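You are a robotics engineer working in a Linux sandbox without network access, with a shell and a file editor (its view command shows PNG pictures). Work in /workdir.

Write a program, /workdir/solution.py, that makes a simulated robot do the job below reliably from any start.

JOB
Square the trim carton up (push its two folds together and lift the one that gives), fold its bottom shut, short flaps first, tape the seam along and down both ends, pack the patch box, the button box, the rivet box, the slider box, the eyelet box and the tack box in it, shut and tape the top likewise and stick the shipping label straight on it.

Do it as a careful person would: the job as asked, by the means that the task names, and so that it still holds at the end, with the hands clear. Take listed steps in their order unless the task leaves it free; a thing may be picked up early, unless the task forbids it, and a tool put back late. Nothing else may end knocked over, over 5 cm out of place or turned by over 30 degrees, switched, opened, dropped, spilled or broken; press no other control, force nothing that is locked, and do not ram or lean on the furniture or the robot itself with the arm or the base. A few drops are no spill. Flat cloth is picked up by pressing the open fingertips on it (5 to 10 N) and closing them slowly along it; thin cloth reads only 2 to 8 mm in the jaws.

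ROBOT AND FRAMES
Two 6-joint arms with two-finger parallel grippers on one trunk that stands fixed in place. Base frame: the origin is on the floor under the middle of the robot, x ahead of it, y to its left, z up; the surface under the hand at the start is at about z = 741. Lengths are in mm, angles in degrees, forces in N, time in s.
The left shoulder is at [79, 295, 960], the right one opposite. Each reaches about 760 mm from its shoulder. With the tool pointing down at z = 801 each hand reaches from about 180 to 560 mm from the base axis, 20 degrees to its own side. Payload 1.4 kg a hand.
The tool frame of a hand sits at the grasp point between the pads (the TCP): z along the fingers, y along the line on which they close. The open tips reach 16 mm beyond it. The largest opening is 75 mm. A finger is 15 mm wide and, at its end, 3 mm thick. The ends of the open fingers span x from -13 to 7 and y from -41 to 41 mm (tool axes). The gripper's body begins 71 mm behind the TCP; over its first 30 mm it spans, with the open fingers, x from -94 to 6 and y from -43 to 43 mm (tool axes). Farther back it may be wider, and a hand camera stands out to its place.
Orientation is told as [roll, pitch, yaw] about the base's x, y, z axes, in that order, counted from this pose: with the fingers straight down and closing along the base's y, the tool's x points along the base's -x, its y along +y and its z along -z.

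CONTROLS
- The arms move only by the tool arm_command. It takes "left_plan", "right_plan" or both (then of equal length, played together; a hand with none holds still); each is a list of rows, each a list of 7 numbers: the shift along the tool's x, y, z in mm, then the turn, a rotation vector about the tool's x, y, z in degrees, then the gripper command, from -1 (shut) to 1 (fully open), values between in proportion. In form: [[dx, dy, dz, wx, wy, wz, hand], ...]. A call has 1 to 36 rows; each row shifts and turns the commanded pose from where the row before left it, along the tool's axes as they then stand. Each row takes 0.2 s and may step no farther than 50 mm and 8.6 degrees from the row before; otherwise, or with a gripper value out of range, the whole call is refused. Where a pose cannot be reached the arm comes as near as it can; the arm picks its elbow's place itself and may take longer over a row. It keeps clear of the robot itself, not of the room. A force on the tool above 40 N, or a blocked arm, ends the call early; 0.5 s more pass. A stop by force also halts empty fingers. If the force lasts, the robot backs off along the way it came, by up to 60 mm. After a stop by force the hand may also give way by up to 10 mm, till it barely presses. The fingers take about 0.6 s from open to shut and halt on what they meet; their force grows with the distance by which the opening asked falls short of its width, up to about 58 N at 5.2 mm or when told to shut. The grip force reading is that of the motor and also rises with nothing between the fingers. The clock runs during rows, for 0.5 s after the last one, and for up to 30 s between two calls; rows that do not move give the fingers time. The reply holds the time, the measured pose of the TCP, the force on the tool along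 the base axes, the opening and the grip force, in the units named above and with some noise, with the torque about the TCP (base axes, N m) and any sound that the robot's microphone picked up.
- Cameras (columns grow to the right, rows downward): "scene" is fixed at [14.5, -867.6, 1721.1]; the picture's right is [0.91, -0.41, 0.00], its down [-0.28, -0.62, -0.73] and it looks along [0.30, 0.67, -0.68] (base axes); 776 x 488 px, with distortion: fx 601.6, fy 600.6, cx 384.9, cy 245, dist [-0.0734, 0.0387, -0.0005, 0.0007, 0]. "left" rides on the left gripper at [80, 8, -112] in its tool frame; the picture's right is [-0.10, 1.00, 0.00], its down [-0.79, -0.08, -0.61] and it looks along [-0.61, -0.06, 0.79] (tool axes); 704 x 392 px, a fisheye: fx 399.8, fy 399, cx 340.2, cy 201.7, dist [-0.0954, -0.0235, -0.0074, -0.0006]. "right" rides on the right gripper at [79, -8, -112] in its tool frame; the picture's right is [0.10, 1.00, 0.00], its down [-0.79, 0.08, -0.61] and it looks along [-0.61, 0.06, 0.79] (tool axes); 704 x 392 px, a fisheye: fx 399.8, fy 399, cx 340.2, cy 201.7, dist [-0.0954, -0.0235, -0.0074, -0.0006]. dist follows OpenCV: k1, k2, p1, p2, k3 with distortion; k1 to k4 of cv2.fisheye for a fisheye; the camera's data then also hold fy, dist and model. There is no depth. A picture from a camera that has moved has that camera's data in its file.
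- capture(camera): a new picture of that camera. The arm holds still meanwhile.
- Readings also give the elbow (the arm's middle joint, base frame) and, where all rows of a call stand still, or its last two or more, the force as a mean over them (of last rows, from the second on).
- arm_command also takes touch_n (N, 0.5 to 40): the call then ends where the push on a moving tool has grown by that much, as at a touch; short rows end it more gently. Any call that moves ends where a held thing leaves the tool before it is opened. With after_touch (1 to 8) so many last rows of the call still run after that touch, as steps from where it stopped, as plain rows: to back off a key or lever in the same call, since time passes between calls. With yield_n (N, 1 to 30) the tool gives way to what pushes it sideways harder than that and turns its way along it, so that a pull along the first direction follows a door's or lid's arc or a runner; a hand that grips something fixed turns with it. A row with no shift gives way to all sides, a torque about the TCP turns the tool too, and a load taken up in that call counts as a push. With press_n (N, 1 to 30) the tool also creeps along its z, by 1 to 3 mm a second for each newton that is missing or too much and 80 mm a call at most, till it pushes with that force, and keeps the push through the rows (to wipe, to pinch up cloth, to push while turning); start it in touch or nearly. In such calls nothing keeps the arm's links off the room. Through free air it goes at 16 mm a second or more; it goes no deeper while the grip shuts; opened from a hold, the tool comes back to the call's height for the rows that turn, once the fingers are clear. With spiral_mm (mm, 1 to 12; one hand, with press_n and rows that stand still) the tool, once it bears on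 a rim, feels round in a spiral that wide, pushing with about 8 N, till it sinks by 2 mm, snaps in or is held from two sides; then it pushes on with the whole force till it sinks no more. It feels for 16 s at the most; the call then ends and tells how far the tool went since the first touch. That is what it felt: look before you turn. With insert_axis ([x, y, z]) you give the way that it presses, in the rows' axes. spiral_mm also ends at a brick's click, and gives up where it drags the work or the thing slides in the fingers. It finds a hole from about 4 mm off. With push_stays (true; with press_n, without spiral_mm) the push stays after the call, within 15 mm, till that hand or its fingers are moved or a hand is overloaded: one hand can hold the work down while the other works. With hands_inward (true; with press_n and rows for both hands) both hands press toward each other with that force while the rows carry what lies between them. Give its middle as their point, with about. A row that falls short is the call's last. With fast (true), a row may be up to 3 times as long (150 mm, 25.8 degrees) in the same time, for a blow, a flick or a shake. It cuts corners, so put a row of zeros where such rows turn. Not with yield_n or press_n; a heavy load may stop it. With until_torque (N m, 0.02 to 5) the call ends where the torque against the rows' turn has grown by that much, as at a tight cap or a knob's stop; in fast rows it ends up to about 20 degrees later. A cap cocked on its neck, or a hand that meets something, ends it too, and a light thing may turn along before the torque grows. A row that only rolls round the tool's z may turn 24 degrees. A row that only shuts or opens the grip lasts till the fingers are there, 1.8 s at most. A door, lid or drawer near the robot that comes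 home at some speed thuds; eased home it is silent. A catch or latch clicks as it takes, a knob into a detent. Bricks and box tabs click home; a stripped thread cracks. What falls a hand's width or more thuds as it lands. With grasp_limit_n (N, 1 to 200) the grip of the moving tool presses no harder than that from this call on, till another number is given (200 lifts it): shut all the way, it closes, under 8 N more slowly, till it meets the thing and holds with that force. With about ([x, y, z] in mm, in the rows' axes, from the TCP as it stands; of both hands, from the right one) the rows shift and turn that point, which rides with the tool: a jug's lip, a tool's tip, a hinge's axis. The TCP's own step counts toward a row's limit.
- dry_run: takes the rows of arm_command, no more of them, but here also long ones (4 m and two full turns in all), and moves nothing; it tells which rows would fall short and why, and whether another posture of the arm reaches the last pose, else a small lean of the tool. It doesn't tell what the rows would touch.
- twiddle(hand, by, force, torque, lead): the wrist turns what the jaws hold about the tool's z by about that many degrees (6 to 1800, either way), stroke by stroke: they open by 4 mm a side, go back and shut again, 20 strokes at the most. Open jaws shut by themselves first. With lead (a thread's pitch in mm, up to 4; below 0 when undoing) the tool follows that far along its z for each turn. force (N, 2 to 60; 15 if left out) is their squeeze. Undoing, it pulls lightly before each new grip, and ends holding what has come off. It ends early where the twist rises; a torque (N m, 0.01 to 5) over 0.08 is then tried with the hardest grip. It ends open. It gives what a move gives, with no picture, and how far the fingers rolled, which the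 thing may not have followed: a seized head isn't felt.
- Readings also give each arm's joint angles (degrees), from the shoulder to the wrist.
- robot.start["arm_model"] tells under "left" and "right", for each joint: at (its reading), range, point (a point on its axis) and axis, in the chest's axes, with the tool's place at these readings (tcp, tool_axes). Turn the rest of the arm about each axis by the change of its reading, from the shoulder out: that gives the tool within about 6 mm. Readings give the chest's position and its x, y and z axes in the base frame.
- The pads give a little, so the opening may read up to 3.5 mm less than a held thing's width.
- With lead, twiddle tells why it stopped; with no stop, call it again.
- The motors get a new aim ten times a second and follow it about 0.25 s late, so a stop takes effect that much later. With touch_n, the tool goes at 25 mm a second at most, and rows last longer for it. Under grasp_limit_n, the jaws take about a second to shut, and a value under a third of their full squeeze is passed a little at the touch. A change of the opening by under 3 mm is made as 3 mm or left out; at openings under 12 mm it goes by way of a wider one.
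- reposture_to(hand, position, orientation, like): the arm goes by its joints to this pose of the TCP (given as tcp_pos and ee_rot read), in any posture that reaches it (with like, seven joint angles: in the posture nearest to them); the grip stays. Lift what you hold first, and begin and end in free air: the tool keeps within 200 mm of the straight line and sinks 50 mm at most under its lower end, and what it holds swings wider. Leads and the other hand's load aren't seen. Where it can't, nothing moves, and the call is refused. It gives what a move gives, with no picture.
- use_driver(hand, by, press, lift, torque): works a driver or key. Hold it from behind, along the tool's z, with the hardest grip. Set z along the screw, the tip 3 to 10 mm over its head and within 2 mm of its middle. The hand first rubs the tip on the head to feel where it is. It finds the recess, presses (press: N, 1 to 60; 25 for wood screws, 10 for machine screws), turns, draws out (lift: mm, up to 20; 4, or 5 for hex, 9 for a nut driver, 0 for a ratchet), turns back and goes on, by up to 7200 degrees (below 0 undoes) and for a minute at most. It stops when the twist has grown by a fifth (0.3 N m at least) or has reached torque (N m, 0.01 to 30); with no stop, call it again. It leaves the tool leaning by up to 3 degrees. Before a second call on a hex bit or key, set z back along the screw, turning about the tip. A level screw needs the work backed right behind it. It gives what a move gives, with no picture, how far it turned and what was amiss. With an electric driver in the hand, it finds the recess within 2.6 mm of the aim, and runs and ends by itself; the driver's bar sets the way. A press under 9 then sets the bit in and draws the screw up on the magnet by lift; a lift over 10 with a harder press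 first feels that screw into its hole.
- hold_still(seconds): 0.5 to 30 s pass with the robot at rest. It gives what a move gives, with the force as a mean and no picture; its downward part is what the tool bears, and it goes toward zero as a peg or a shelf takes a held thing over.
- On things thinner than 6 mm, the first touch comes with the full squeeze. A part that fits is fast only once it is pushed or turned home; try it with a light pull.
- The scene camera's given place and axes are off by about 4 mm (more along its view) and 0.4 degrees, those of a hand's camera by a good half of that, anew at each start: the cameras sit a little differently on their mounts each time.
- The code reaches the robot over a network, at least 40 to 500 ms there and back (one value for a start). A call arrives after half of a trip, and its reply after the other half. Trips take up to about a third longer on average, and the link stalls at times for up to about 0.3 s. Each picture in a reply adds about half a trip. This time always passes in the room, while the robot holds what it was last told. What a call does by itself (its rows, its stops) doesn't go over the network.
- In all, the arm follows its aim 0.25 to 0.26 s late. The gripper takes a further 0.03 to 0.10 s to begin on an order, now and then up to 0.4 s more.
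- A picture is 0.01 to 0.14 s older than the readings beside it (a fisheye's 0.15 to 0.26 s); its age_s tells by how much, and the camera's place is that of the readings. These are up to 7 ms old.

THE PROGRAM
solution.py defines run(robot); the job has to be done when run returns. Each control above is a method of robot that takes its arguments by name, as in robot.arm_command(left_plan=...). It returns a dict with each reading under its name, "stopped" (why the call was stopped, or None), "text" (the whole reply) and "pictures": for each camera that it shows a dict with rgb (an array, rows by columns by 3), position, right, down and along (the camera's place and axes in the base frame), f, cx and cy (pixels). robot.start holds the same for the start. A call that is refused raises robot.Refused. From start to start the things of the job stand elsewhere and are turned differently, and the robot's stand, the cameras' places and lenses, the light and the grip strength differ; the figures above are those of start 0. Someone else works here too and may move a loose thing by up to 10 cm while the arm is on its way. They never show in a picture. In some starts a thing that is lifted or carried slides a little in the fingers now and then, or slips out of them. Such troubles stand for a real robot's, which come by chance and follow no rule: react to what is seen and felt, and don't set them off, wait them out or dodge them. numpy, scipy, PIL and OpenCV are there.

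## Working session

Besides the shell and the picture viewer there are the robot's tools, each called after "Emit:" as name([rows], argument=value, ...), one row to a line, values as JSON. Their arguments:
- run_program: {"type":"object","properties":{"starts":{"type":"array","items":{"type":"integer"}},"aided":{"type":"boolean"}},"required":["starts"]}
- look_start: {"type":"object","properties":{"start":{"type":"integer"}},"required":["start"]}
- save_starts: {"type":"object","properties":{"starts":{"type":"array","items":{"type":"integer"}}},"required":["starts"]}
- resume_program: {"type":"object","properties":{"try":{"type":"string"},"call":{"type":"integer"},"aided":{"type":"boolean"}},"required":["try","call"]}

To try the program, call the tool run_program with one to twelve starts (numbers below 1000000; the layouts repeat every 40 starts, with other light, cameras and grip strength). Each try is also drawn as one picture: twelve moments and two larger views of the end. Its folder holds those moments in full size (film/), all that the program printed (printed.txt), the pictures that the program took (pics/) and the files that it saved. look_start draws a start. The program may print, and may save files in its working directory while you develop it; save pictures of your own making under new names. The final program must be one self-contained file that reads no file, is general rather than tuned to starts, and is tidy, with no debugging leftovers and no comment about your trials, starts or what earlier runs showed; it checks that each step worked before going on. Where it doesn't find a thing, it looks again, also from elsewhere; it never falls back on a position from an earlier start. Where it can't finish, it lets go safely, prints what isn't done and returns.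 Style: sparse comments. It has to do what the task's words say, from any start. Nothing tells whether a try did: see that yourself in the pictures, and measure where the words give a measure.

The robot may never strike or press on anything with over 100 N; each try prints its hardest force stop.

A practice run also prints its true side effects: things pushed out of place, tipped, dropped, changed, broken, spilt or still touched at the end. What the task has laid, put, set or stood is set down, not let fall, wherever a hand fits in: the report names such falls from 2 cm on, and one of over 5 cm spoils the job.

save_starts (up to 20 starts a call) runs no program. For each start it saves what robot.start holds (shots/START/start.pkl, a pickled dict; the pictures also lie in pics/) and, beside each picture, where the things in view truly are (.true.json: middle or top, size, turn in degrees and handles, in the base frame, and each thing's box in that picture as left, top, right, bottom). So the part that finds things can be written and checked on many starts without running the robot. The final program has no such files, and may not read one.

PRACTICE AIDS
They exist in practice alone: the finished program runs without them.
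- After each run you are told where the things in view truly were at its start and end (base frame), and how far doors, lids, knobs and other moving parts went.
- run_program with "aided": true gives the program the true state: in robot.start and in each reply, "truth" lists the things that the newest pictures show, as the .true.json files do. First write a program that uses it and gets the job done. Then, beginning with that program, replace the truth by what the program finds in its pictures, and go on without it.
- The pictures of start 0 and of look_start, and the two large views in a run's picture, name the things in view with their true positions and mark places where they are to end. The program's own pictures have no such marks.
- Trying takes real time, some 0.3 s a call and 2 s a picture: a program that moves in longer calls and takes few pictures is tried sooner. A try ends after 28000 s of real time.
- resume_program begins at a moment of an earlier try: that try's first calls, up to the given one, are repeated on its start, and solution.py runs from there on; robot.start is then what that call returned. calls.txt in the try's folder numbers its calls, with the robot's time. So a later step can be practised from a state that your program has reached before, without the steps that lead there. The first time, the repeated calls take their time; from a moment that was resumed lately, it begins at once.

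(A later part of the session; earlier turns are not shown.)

```bash
cd /workdir; cat src/f_job.py
```

```text
# ---------------------------------------------------------------- the job

# Joint angles, left and right, that show the table from many sides and tell the arms' errors apart.
LOOKS = (((2, -1, 94, 75, 90, 2), (46, 2, 116, 31, 116, 22)), ((6, 29, 59, 77, 79, -35), (39, 29, 78, 53, 109, 11)),
         ((5, 40, 67, 75, 84, -85), (48, 1, 121, 12, 109, -11)), ((-14, 17, 134, -49, 57, -55), (6, 14, 129, 17, 25, 79)),
         ((-15, 16, 112, 63, 37, -49), (8, 35, 83, 46, 52, -64)), ((46, 32, 86, 61, 132, 66), (-16, 29, 123, -42, 33, 80)),
         ((33, 2, 128, 11, 111, 47), (-15, 14, 119, 6, 56, -57)), ((45, 13, 104, 2, 133, -23), (1, 12, 85, 64, 103, 31)),
         ((41, 11, 109, 46, 127, -95), (-34, 8, 84, 75, 89, -3)), ((34, -11, 96, 71, 83, -16), (34, -11, 96, 71, 83, -16)))
SEARCH = ((5, -4, 95, 78, 90, 0), (-25, -4, 95, 78, 90, 0), (34, -11, 96, 71, 83, -16), (5, 25, 65, 80, 90, 0))
WATCH, ASIDE = V(*LOOKS[-1][0]), V(-25, -5, 92, 70, 90, 0)

# Angle, radius, lean, jaw gap, torque and slope of the push, as the fingertips follow a flap.
# A finger only grips while it lies within some 40 degrees of the card, hence the small leans at first.
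BRACE = (0, -8, 33, 75)
SHORT_FOLD = ((0, 70, 30, 75, 60, 75), (15, 70, 22, 75, 220, 60), (28, 69, 11, 75, 300, 47), (40, 67, 2, 75, 330, 37), (58, 64, 16, 75, 360, 22),
              (75, 62, 26, 75, 380, 10), (90, 61, 30, 75, 400, 0), (105, 60, 28, 73, 420, 0), (120, 60, 26, 62, 440, 0),
              (135, 60, 24, 50, 400, 0), (146, 60, 20, 40, 260, 0), (158, 60, 12, 28, 140, 0))
LONG_FOLD = ((0, 72, 32, 75, 80, 75), (10, 72, 28, 75, 240, 65), (20, 72, 20, 75, 360, 55), (30, 71, 20, 75, 430, 45), (45, 68, 26, 75, 470, 33),
             (60, 66, 30, 75, 480, 20), (75, 64, 31, 75, 480, 10), (90, 62, 30, 75, 520, 0))

# Across the seam and height of each box's inner lower edge, and its roll while it is set down.
# Two stacks in the middle leave the short flaps room to be bent in.
SLOTS = dict(zip(BOXES, ((-12, 0, 14), (7, 0, 4), (-15, 36, 8), (9, 34, 4), (-16, 66, 5), (10, 64, 4))))


def in_work_area(spot):
    return spot[1] < np.interp(spot[0], (520, 660), (300, 190))


class Job:
    def __init__(self, robot):
        self.arms = Arms(robot)
        self.carton = self.gun = self.gun_home = self.gun_held = self.label = self.table = None
        self.boxes, self.aside = {}, 0.0

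    # ------------------------------------------------------------ looking

    def survey(self):
        arms = self.arms
        arms.room["unknown"] = [block((500, 0, 760), (350, 700, 75)), block((760, 0, 860), (140, 400, 140))]
        views = []
        for left, right in LOOKS:
            arms.travel(left=V(*left), right=V(*right), grip=OPEN, still=2, margin=20)
            views += [arms.picture(s) for s in SIDES]
        arms.correct(fit_errors(arms.nominal, views))
        for view in views:
            view.p, view.R = camera_pose(arms.nominal[view.side], view, arms.error[view.side])
        self.table = Table(views)
        self.expect(find_flat_carton(views))
        self.label, self.gun = find_label(views), find_gun(views)
        self.boxes = {name: find_box(views, name) for name in BOXES}
        self.aside = float(np.clip(0.35 * (self.label[0][1] + 400), -10, 45))
        del arms.room["unknown"]
        arms.room.update(feeder=[feeder_block(self.label)], gun=gun_blocks(*self.gun), leaflet=self.table.leaflet)
        self.mind_boxes()

    def expect(self, carton):
        self.carton = carton
        self.arms.room["carton"] = carton.panels()

    def watch(self, sides=SIDES):
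        """Looks at the carton from above and takes over where and how it stands."""
        self.arms.travel(grip=OPEN, still=2, **{s: WATCH for s in sides})
        self.expect(fit_carton([self.arms.picture(s) for s in sides], self.carton))
        return self.carton

    def park(self, s):
        if np.abs(self.arms.aim(s) - PARK).max() > 5:
            self.arms.travel(**{s: PARK})

    def mind_boxes(self, but=None):
        self.arms.room["boxes"] = [box for name, box in self.boxes.items() if name != but]

    # ------------------------------------------------------------ squaring and moving the carton

    def squaring_room(self, carton):
        outline = np.array([carton.centre + carton.seam * u + carton.end * v for u in range(-208, 209, 52) for v in (-135, 0, 135)])
        with self.arms.supposing(OPEN, "carton", "table"):
            near = [b for name in ("feeder", "gun", "leaflet", "boxes") for b in self.arms.room[name]]
            return min(distance(outline, near), *(self.arms.ease(s, Squaring(carton).key_poses(s)) for s in SIDES))

    def centre_flat_carton(self):
        """Drags the flat carton under two fingertips to where both hands get at its folds."""
        arms, carton = self.arms, self.carton
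        places = [(x, y) for x in range(400, 309, -15) for y in range(-140, -49, 15) if self.table.holds(V((x - 70, y)))]
        goal = max((carton.rested(place, lying(yaw)) for place in places for yaw in (0, 5, -5)),
                   key=lambda c: min(self.squaring_room(c), 22) - abs(c.yaw) / 2 - abs(c.centre[0] - 400) / 20 - abs(c.centre[1] + 100) / 30)
        note("flat carton from %s %.0f to %s %.0f room %.0f" % (carton.centre, carton.yaw, goal.centre, goal.yaw, self.squaring_room(goal)))
        good = self.squaring_room(carton) > min(14, self.squaring_room(goal) - 3) and carton.centre[0] < 425
        if abs(carton.yaw) < 10 and (good or norm(carton.centre - goal.centre) < 16):
            return
        lag = {s: np.zeros(3) for s in SIDES}
        with arms.supposing(SHUT, "carton", "table"):
            how = {s: max(itertools.product((0, 35), (0, -12, -24)), key=lambda how, s=s: how[1] / 20 + min(
                15, arms.ease(s, [Squaring(at).on_top(s, *how, h)[0] for at in (carton, goal) for h in (0, 55)]))) for s in SIDES}

        def pressing(at, force, h=8):
            aims = {s: Squaring(at).on_top(s, *how[s], h) for s in SIDES}
            return {s: arms.bend(s, pose, lag[s] - EZ * force, tip) for s, (pose, tip) in aims.items()}

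        arms.travel(grip=SHUT, **pressing(carton, 0, 55))
        del arms.room["carton"]
        arms.go(step=12, **pressing(carton, 8))
        for f in (0.15, 0.35, 0.55, 0.75, 0.9, 1, 1):
            at = carton.rested(carton.centre + (goal.centre - carton.centre) * f, lying(carton.yaw + (goal.yaw - carton.yaw) * f * f))
            arms.go(step=12, **pressing(at, 8))
            lag.update({s: np.clip(0.4 * lag[s] + 0.6 * arms.force(s, TIP), -7, 7) * V(1, 1, 0) for s in SIDES})
            note("drag %.1f lag %s %s" % (f, *lag.values()), self)
        lag.update({s: np.zeros(3) for s in SIDES})
        arms.go(step=12, **pressing(goal, 0, 55))
        self.expect(goal)
        self.watch()

    def squeeze(self, plan, left, right, push, down=(4, 0), step=8):
        """Both hands push toward each other; returns the height of the right fingertip."""
        arms = self.arms
        arms.go(step=step, **{s: arms.bend(s, pose, plan.right * SIGN[s] * push - EZ * weight, point)
                              for s, (pose, point), weight in zip(SIDES, (left, right), down)})
        note("both %d" % push, self, plan.pivot, plan.right)
        return arms.point("right", right[1])[2]

    def lead(self, plan, angle, right):
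        torque = min(700, 100 + 20 * (angle - self.carton.shear))
        push = torque * (LONG + SHORT * cos(angle)) / (2 * LONG * SHORT * sin(angle))
        self.squeeze(plan, plan.left_fold(), right, push, (6, torque / (2 * LONG)))
        plan.butt(self.arms.point("left", TIP))

    def open_up(self):
        """Squeezes the folds of the flat carton till it gives, and leads the right one up and over."""
        arms, plan = self.arms, Squaring(self.carton)
        arms.travel(left=plan.left_fold(14, 45)[0], right=plan.right_fold(20, 45)[0], grip=SHUT, margin=20)
        del arms.room["carton"]
        self.squeeze(plan, plan.left_fold(12), plan.right_fold(20), 0, (3, 2), 15)
        plan.butt(arms.point("left", TIP))
        self.squeeze(plan, plan.left_fold(), plan.right_fold(0), 5, (5, 1))
        lifted = self.squeeze(plan, plan.left_fold(), plan.right_fold(0, 34), 8)
        for push in range(12, 33, 4):
            if self.squeeze(plan, plan.left_fold(), plan.right_fold(0, 34), push, step=5) > lifted + 9:
                break
        for row in plan.ARC:
            self.lead(plan, row[0], plan.arc(*row))
        arms.go(left=[plan.left_fold()[0], plan.left_fold(15, 5)[0], plan.left_fold(40, 40)[0]], step=12,
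                right=[plan.arc(90, -16, -17)[0], plan.arc(60, 0, -5, 10)[0], plan.arc(55, 0, -5, 50)[0]])
        self.expect(Carton(self.carton.centre, self.carton.R, 55).rested(plan.pivot - plan.right * (LONG - SHORT * cos(55)), self.carton.R))

    def overbend(self):
        """Bends the half-open carton past square, so that it springs back to square."""
        arms, shear, plan = self.arms, self.carton.shear, Squaring(self.carton)
        arms.travel(left=plan.left_fold(14, 45)[0], right=plan.astride(shear, off=22, up=25)[0], grip={"left": SHUT, "right": OPEN}, margin=20)
        del arms.room["carton"]
        self.squeeze(plan, plan.left_fold(12), plan.astride(shear, off=18), 0, (3, 0), 15)
        plan.butt(arms.point("left", TIP))
        for angle in [*np.arange(shear, 95, 14), 100, 108]:
            self.lead(plan, angle, plan.astride(angle))

        def press(angle, push, down, off=0, up=0):
            pose, point = plan.astride(angle, plan.PRESSER, off, up)
            return arms.bend("right", pose, -plan.right * push - EZ * down, point)

        arms.go(left=[plan.left_fold(45, 25)[0], plan.left_fold(120, 70)[0]], right=press(110, 2, 6), step=20)
        arms.go(right=[press(angle, 2.5, 10) for angle in (112, 123, 135)], step=8)
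        note("over", self, plan.pivot, plan.right)
        arms.go(right=arms.cmd["right"], rows=12)
        arms.go(right=[press(122, 0, 3), press(105, 0, 0, 5, 4), press(90, 0, 0, 15, 15), press(80, 0, 0, 25, 65)], step=12)
        self.expect(Carton(self.carton.centre, self.carton.R, 87).rested(plan.pivot - plan.right * LONG, self.carton.R))

    def square_up(self):
        for _ in range(6):
            if self.carton.shear < 30:
                self.centre_flat_carton()
                self.open_up()
            else:
                self.overbend()
            if self.watch().shear > 78:
                return
        raise Failed("the carton does not stay square")

    def clamp(self, axis, place, R):
        """The least room that a carry leaves with the best grips of both hands, and that carry."""
        clamp = Clamp(self.carton, axis, place, R)
        with self.arms.supposing(SHUT, "carton"):
            rooms, clamp.how = zip(*(self.arms.easiest(s, clamp.options(s), 18 if self.carton.R[2, 1] < -0.5 and self.carton.flaps.max() < 45 else 99) for s in SIDES))
        note("clamp %s %s" % (np.round(rooms), clamp.how))
        return min(rooms), clamp

    def carry(self, clamp):
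        arms = self.arms

        def poses(stages):
            hands = {s: [(clamp.hand(s, carton, *how, off), force) for carton, off, force in stages] for s, how in zip(SIDES, clamp.how)}
            return {s: [arms.bend(s, pose, (EZ * 0.055 - out) * force, tip) for (pose, out, tip), force in hands[s]] for s in SIDES}

        arms.travel(grip=SHUT, **{s: way[0] for s, way in poses([(clamp.start, 35, 0)]).items()})
        del arms.room["carton"]
        arms.go(step=10, **poses([(clamp.start, 0, 0), (clamp.start, 0, 10)]))
        for way in (clamp.way[:5], clamp.way[5:]):
            arms.go(step=14, **poses([(carton, 0, 10) for carton in way]))
            note("carry", self, clamp=clamp)
        arms.go(step=12, **poses([(clamp.way[-1], 0, 0), (clamp.way[-1], 35, 0)]))
        self.expect(self.carton.rested(clamp.way[-1].centre, clamp.way[-1].R))
        self.watch()

    def bring(self, place, R):
        """Carries the carton to a place between both hands."""
        room, clamp = self.clamp(0, place, R)
        if room < -4:
            raise Failed("the hands cannot carry the carton from where it is")
        self.carry(clamp)

    def tip_over(self, place):
        """A quarter turn away from the robot."""
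        self.bring(place, np.round(turn(EY, 90) @ self.carton.R))

    def stand_on_its_top(self):
        self.bring((430, -15), lying(0))
        self.tip_over((380, -10))

    def turn_over(self):
        if self.carton.yaw > 47:
            self.carry(self.clamp(1, (420, -25), upright(40))[1])
        self.bring((435, 0), upright(0))
        self.tip_over((415, 0))
        self.tip_over((380, 15))
        self.expect(self.carton.other_end())

    def slide(self, place, yaw):
        """Slides the open carton by a long flap."""
        arms, carton = self.arms, self.carton
        way = [carton.rested(carton.centre[:2] * (1 - f) + place * f, upright(carton.yaw * (1 - f) + yaw * f)) for f in np.linspace(0, 1, 9)]
        arms.travel(left=back(nip(carton), 75), right=ASIDE, grip=opening(45))
        arms.go(left=nip(carton), step=20)
        arms.jaws("left", SHUT, grasp_limit_n=200)
        del arms.room["carton"]
        arms.go(left=[nip(c) for c in way[1:]], step=15)
        arms.reach("left", nip(way[-1]), 2, tolerance=4)
        arms.jaws("left", opening(45))
        arms.go(left=back(arms.cmd["left"], 80))
        self.expect(way[-1])
        self.watch()

    # ------------------------------------------------------------ folding

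    def fold(self, flaps, tilts, plan, away):
        """Each hand in turn folds a flap, pushing as much harder as it lags, while the other braces the wall across."""
        arms, carton = self.arms, self.carton
        flaps, tilts = dict(zip(SIDES, flaps)), dict(zip(SIDES, tilts))

        def touch(s, row, off=0):
            return fingertip_on_flap(carton, flaps[s], *row[:4], np.interp(row[0], (45, 90), tilts[s]), off)

        rows, forces = {"left": BRACE, "right": plan[0]}, dict.fromkeys(SIDES, np.zeros(3))
        arms.travel(grip=OPEN, **{s: touch(s, rows[s], 28)[0] for s in SIDES})
        note("at the flaps", self)
        del arms.room["carton"]
        for other, s in OTHER.items():
            out, extra = carton.hinge(flaps[s])[1], 0.5
            if rows[s] == BRACE:
                arms.go(step=15, **{s: [touch(s, row, 12)[0] for row in (BRACE, plan[0])]})
            for rows[s] in plan:
                angle, radius, _, _, torque, slope = rows[s]
                normal = -out * cos(angle - 4) - EZ * sin(angle - 4)
                forces[s] = (-out * sin(slope) - EZ * cos(slope)) * torque / (radius * sin(angle + slope)) + normal * extra
                forces[other] = forces[other] * EZ - out * (forces[s] @ out) * (angle < 100)
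                aims = {hand: touch(hand, rows[hand]) for hand in SIDES}
                arms.go(step=9, **{hand: arms.bend(hand, pose, forces[hand], tip) for hand, (pose, tip) in aims.items()})
                extra = float(np.clip(extra + 0.75 * (arms.force(s, aims[s][1]) - forces[s]) @ normal, 0, 13 - torque / radius))
                note("fold %d extra %.1f" % (angle, extra), self)
        arms.go(rows=10, **arms.cmd)
        arms.go(step=12, **{s: [touch(s, row)[0] for row in away] for s in SIDES})

    def fold_short_flaps(self):
        if abs(self.carton.yaw) > 18:
            self.slide(V(390, 10), 0)
        self.fold((1, 3), ((28, 14), (28, 14)), SHORT_FOLD, ((120, 60, 26, 70), (90, 61, 30, 75), (60, 64, 38, 75), (30, 120, 50, 75)))
        self.carton.flaps[[1, 3]] = 92
        self.expect(self.carton)
        self.watch()

    def fold_long_flaps(self):
        self.slide(V(405, self.aside - 55), 50)
        self.fold((0, 2), ((42, 39), (12, 3)), LONG_FOLD, ((70, 64, 35, 75), (45, 68, 42, 75), (25, 125, 42, 75)))
        self.carton.flaps[[0, 2]] = 48
        self.expect(self.carton)
        self.watch()
```

```bash
cd /workdir; cat src/g_tape.py src/h_boxes.py src/z_run.py
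```

```text
    # ------------------------------------------------------------ the tape gun

    def take_gun(self, flip):
        arms = self.arms
        arms.travel(right=back(gun_grip(self.gun, flip), 90), grip=opening(60), still=2)
        self.gun = fit_gun([arms.picture("right")], self.gun)
        pose = gun_grip(self.gun, flip)
        del arms.room["gun"]
        arms.reach("right", back(pose, 35), 2, 20)
        arms.reach("right", pose, 2)
        arms.jaws("right", SHUT, grasp_limit_n=200)
        self.gun_held = in_hand(pose, *self.gun)
        arms.load["right"] = gun_spheres(self.gun_held)
        arms.weight["right"] = 4.4, self.gun_held[0] + self.gun_held[1] @ V(45, 15, 0)
        arms.go(right=raised(pose, 80), step=15)
        note("gun w %.1f" % arms.width("right"))

    def put_gun(self, gun):
        arms = self.arms
        pose = holding(self.gun_held, *gun)
        arms.travel(right=raised(pose, 70), speed=0.7)
        arms.go(right=raised(pose, 3), step=12)
        arms.weight["right"] = 0.0, np.zeros(3)
        arms.go(right=pose, rows=4)
        arms.jaws("right", opening(60))
        arms.load["right"], self.gun_held = NO_LOAD, None
        arms.go(right=[back(pose, 90)] * 3)
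        self.gun = fit_gun([arms.picture("right")], gun)
        arms.room["gun"] = gun_blocks(*self.gun)

    def regrip_spot(self):
        spots = itertools.product(range(270, 391, 20), range(-680, -419, 20), range(15, 76, 10))
        for x, y, yaw in sorted(spots, key=lambda spot: abs(spot[0] - 330) + abs(spot[1] + 530 - self.aside) / 2 + abs(spot[2] - 45)):
            gun = V(x, y, GUN_HEIGHT) + rz(yaw) @ EX * 35, rz(yaw)
            corners = footprint(gun_blocks(*gun))
            if not self.table.holds(corners) or corners[:, 1].max() > self.aside - 280:
                continue
            with self.arms.supposing(opening(60), "gun", "table"):
                if (min(distance(corners, self.arms.room["feeder"]), distance(footprint(self.arms.room["feeder"]), gun_blocks(*gun))) > 22
                        and min(self.arms.ease("right", approach(gun_grip(gun, flip), 90, 80)) for flip in (1, -1)) > 8):
                    return gun
        raise Failed("there is no room to regrip the tape gun")

    def ready_gun(self):
        """Lays the gun down turned, so that it can be taken in the grip for taping."""
        spot = self.regrip_spot()
        note("regrip at %s %.0f" % (spot[0], heading(spot[1][:, 0])))
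        self.take_gun(1)
        self.gun_home = self.gun
        self.put_gun(spot)

    def return_gun(self):
        self.take_gun(1)
        self.put_gun(self.gun_home)

    def tape(self):
        """Up the far end, along the seam and down the near end, while the left hand holds the flaps down."""
        arms, carton = self.arms, self.carton
        seam, across = carton.seam, carton.across
        rest = self.gun
        self.take_gun(-1)
        roller = self.gun_held[0] + self.gun_held[1] @ ROLLER
        trim = np.zeros(3)

        def astride(along, gap, up=0, aside=0, force=0):
            pose, tip = fingertips_astride(carton, along, gap, up, aside)
            return arms.bend("left", pose, -EZ * force, tip)

        def beside(force, off=0):
            pose, tip = fingertip_on_flap(carton, 0, 90, 34, 35, 0, 30, off)
            return arms.bend("left", pose, -EZ * force, tip)

        def gun(along, up, lean, push=0, lift=0):
            ahead, roll_side = -EZ * cos(lean) - seam * sin(lean), EZ * sin(lean) - seam * cos(lean)
            G = np.column_stack([ahead, roll_side, np.cross(ahead, roll_side)])
            at = carton.top() + seam * along + EZ * up + trim
            return arms.bend("right", holding(self.gun_held, at - G @ ROLLER, G), seam * push + EZ * lift, roller)

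        def roll(*rows, free=(across,)):
            for row in rows:
                arms.go(right=gun(*row), step=8)
                miss = carton.top() + seam * row[0] + EZ * row[1] - arms.point("right", roller)
                trim[:] += 0.6 * sum(axis * (miss @ axis) for axis in free)
                note("roll %s" % (row,), self, roller=roller)

        arms.travel(left=astride(50, 72, 85), grip=opening(72))
        carton.flaps[[0, 2]] = 90
        del arms.room["carton"]
        arms.go(left=[astride(50, gap, up, 0, force) for up, gap, force in ((50, 72, 2), (35, 62, 12), (18, 52, 15), (0, 48, 17))], step=10)
        self.expect(carton)
        arms.travel(right=gun(-140, 35, -3), speed=0.7, still=2)
        note("over the seam", self, roller=roller, cams=("left",))
        arms.go(right=[gun(-175, 25, -3), gun(-175, -50, -3)], step=15)
        roll((-155, -56, -3), (-138, -56, -3, 2), (-136, -56, -3, 5), free=(across, EZ))
        roll((-136, -42, -3, 5, 1), (-136, -27, -3, 5, 1), (-136, -12, -2, 5, 1), (-136, -6, -1, 1.5, 1), (-135, 10, 1, 1, 0), (-122, 13, 3, 1, -2),
             (-110, 12, 4, 1, -7), (-80, 12, 6, 1, -8), (-48, 12, 7, 1, -10))
        arms.go(left=[astride(60, 48, 12), astride(50, 0, 20, 52), beside(0, 12), beside(16)], step=12)
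        roll((-10, 12, 9, 1, -8), (30, 12, 15, 1, -7), (65, 12, 24, 1, -7), (92, 12, 33, 1, -6), (108, 12, 39, 0, -5), (124, 10, 44, 0, -2))
        roll((136, -4, 46), (136, -22, 46), (134, -22, 46, -2), (134, -24, 46, -5, -1), free=(across, EZ))
        roll(*((134, up, 46, -6, -2) for up in (-36, -49, -62)))
        arms.go(right=[gun(*row) for row in ((134, -62, 46), (150, -62, 42), (165, -60, 35), (175, -54, 30), (175, -10, 25),
                                             (160, 70, 25), (160, 150, 15))], step=10)
        arms.go(left=beside(0, 60))
        self.put_gun(rest)
        self.watch()

    # ------------------------------------------------------------ the boxes

    def packing_grip(self, box):
        return self.arms.easiest("left", [(how, approach(box_grip(box, *how))) for how in ((1, 1, 0, 0, -10), (1, -1, 0, 0, -10))])

    def look_for(self, name):
        """Lets go, and looks the table over till a box is found."""
        arms = self.arms
        for s in SIDES:
            arms.load[s] = NO_LOAD
            if arms.point(s, TIP)[2] < TABLE + 90:
                arms.go(**{s: back(arms.cmd[s], 50, OPEN)})
        self.mind_boxes(name)
        self.park("right")
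        for joints in SEARCH:
            arms.travel(left=V(*joints), grip=OPEN, still=2)
            box = find_box([arms.picture("left")], name)
            if box:
                self.boxes[name] = box
                return self.mind_boxes()
        raise Failed("the %s is not to be seen" % name)

    def pick(self, s, name, how):
        """Picks a box up; returns its pose in the hand."""
        arms, guess = self.arms, self.boxes[name]
        self.mind_boxes()
        self.park(OTHER[s])
        arms.travel(grip=OPEN, still=2, **{s: back(box_grip(guess, *how), 85)})
        box = self.boxes[name] = fit_box([arms.picture(s)], name, guess)
        if norm(box[0] - guess[0]) > 12 or norm(rotvec(box[1] @ guess[1].T)) > 10:
            raise Lost("the %s has been moved" % name)
        self.mind_boxes(name)
        pose = box_grip(box, *how)
        arms.reach(s, back(pose, 30), 3, 20)
        arms.reach(s, pose)
        arms.jaws(s, SHUT, grasp_limit_n=14)
        width = arms.jaws(s, SHUT)
        if not -5 < width - 2 * box[2][how[0]] < 3 + abs(how[3]) / 3:
            raise Lost("the %s is not in the fingers" % name)
        centre, R = in_hand(arms.pose(s), box[0], box[1])
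        held = centre * V(1, 0, 1), R
        arms.load[s] = np.array([[*held[0] + R @ ((box[2] - 14) * V(i, j, -1)), 16] for i in (1, -1) for j in (1, -1)])
        arms.go(step=20, **{s: raised(arms.cmd[s], 50)})
        note("picked %s %s w %.1f %.1f" % (name, how, width, arms.width(s)))
        return held

    def plan_shift(self, name, keep_free):
        """The hand, grip and goal that move a box to a free spot, best to one from which it can be packed; or None."""
        arms, box = self.arms, self.boxes[name]
        self.mind_boxes(name)
        others = np.array([b[0][:2] for b in arms.room["boxes"]] + [(0, 0)])
        grips = [(axis, flip, lean, twist) for twist in (0, 15, -15, 30, -30) for lean in (0, 15, 25, 35, 42, 50)
                 for axis in (1, 0) for flip in (1, -1) if axis or not twist or BOXES[name][0] < 60]
        grips.sort(key=lambda how: 2 * (how[0] == 0 and BOXES[name][0] > 60) + (how[2] > 45))
        grid = [V(x, y) for x in range(270, 641, 20) for y in range(100, 561, 20)]
        grid = [p for p in grid if self.table.holds(p + V((1, 1), (1, -1), (-1, 1), (-1, -1)) * 38) and norm(p - box[0][:2]) > 30
                and distance([V(*p, TABLE + 15)], arms.room["carton"] + arms.room["leaflet"]) > 50]

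        def merit(spot):
            return min(np.linalg.norm(others - spot, axis=1).min(), 100) - abs(norm(spot - V(60, 300)) - 370) / 6 - abs(spot[1] - 380) / 20

        for s in SIDES:
            spots = sorted((p for p in grid if (not keep_free(p) if s == "left" else norm(p - V(60, -300)) < 660)), key=merit)[:-40:-2]
            for how in grips:
                if arms.ease(s, approach(box_grip(box, *how)), 5) < 6:
                    continue
                for spot in spots:
                    goals = [box_at(name, *spot, yaw) for yaw in range(0, 360, 15)]
                    rooms = [arms.ease(s, approach(box_grip(goal, *how), 70), 7) for goal in goals]
                    ranked = [(min(room, max(self.packing_grip(goal)[0], 7.5)), k) for k, (room, goal) in enumerate(zip(rooms, goals)) if room > 8]
                    if ranked:
                        note("shift %s %s %s from %s to %s room %.0f" % (name, s, how, box[0][:2], spot, max(ranked)[0]))
                        return s, how, goals[max(ranked)[1]]
        return None

    def shift_one(self, names, keep_free):
        """Moves the first of these boxes that can be moved; tells whether there was one."""
        for name in names:
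            with self.arms.supposing(OPEN):
                plan = self.plan_shift(name, keep_free)
            if plan:
                try:
                    self.set_down(plan[0], name, self.pick(plan[0], name, plan[1]), plan[2])
                except Lost as e:
                    note("lost: %s" % e)
                    self.look_for(name)
                return True
        return False

    def neighbours(self, names):
        return [other for other, box in self.boxes.items() if other not in names
                and min(norm(box[0] - self.boxes[name][0]) for name in names) < 150]

    def set_down(self, s, name, held, goal):
        arms = self.arms
        pose = holding(held, *goal[:2])
        arms.travel(**{s: raised(pose, 50)})
        arms.reach(s, raised(pose, -2), step=20)
        arms.jaws(s, OPEN)
        arms.load[s] = NO_LOAD
        arms.go(**{s: [back(arms.cmd[s], 70)] * 3})
        self.boxes[name] = fit_box([arms.picture(s)], name, goal)
        self.mind_boxes()

    def clear_work_area(self, must=True):
        for _ in range(14):
            names = sorted((name for name, box in self.boxes.items() if in_work_area(box[0])), key=lambda name: self.boxes[name][0][0])
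            if not names or not self.shift_one(names + self.neighbours(names) * must, in_work_area):
                break
        self.mind_boxes()

    def make_room(self):
        self.clear_work_area(must=False)
        self.centre_flat_carton()
        self.clear_work_area()

    def pack(self, name):
        arms, carton = self.arms, self.carton
        for _ in range(4):
            self.mind_boxes(name)
            with arms.supposing(OPEN):
                room, how = self.packing_grip(self.boxes[name])
            if room > 6 or not self.shift_one([name] + self.neighbours([name]), lambda spot: spot[1] < 250):
                break
        if room <= 6:
            raise Failed("the %s cannot be reached" % name)
        held = self.pick("left", name, how)
        side, height, roll = SLOTS[name]
        half, out = BOXES[name] / 2, np.sign(side)
        floor = V(*carton.centre[:2], TABLE + 4)

        def over_slot(up):
            tilt, R = turn(carton.seam, roll * out), carton.R
            R = R @ rz(180) if holding(held, floor, R)[1][:, 0] @ carton.seam < 0 else R
            return holding(held, floor + EZ * (height + up) + carton.across * side + tilt @ (carton.across * out * half[1] + EZ * half[2]), tilt @ R)

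        way = [(floor + EZ * z - carton.seam * (10 + 100 * tip) + carton.across * 6,
                axes(-EZ - (carton.seam + carton.across * 0.6) * tip, carton.seam)) for z, tip in ((240, 0.25), (160, 0), (85 + height * 0.9, 0))]
        arms.travel(left=way[0])
        arms.go(left=way[1:], step=25)
        arms.reach("left", over_slot(40), 3, tolerance=2)
        arms.reach("left", over_slot(-1))
        arms.jaws("left", opening(2 * half[1] + 7))
        arms.load["left"] = NO_LOAD
        arms.reach("left", back(over_slot(0), 28))
        arms.go(left=way[:0:-1], step=25)
        note("packed", self, cams=("left",))
        arms.go(left=way[0])
        del self.boxes[name]

    def pack_all(self):
        self.slide(V(392, 35), -15)
        for name in BOXES:
            for _ in range(4):
                try:
                    self.pack(name)
                    break
                except Lost as e:
                    note("lost: %s" % e)
                    self.look_for(name)
        self.watch()


def steps(job):
    return (("look the table over", job.survey), ("make room for the carton", job.make_room),
            ("square the carton up", job.square_up), ("stand it bottom up", job.stand_on_its_top),
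            ("get the tape gun ready", job.ready_gun), ("fold the short bottom flaps", job.fold_short_flaps),
            ("fold the long bottom flaps", job.fold_long_flaps), ("tape the bottom", job.tape), ("turn the carton over", job.turn_over),
            ("pack the boxes", job.pack_all), ("fold the short top flaps", job.fold_short_flaps),
            ("fold the long top flaps", job.fold_long_flaps), ("tape the top", job.tape), ("put the tape gun back", job.return_gun))
```

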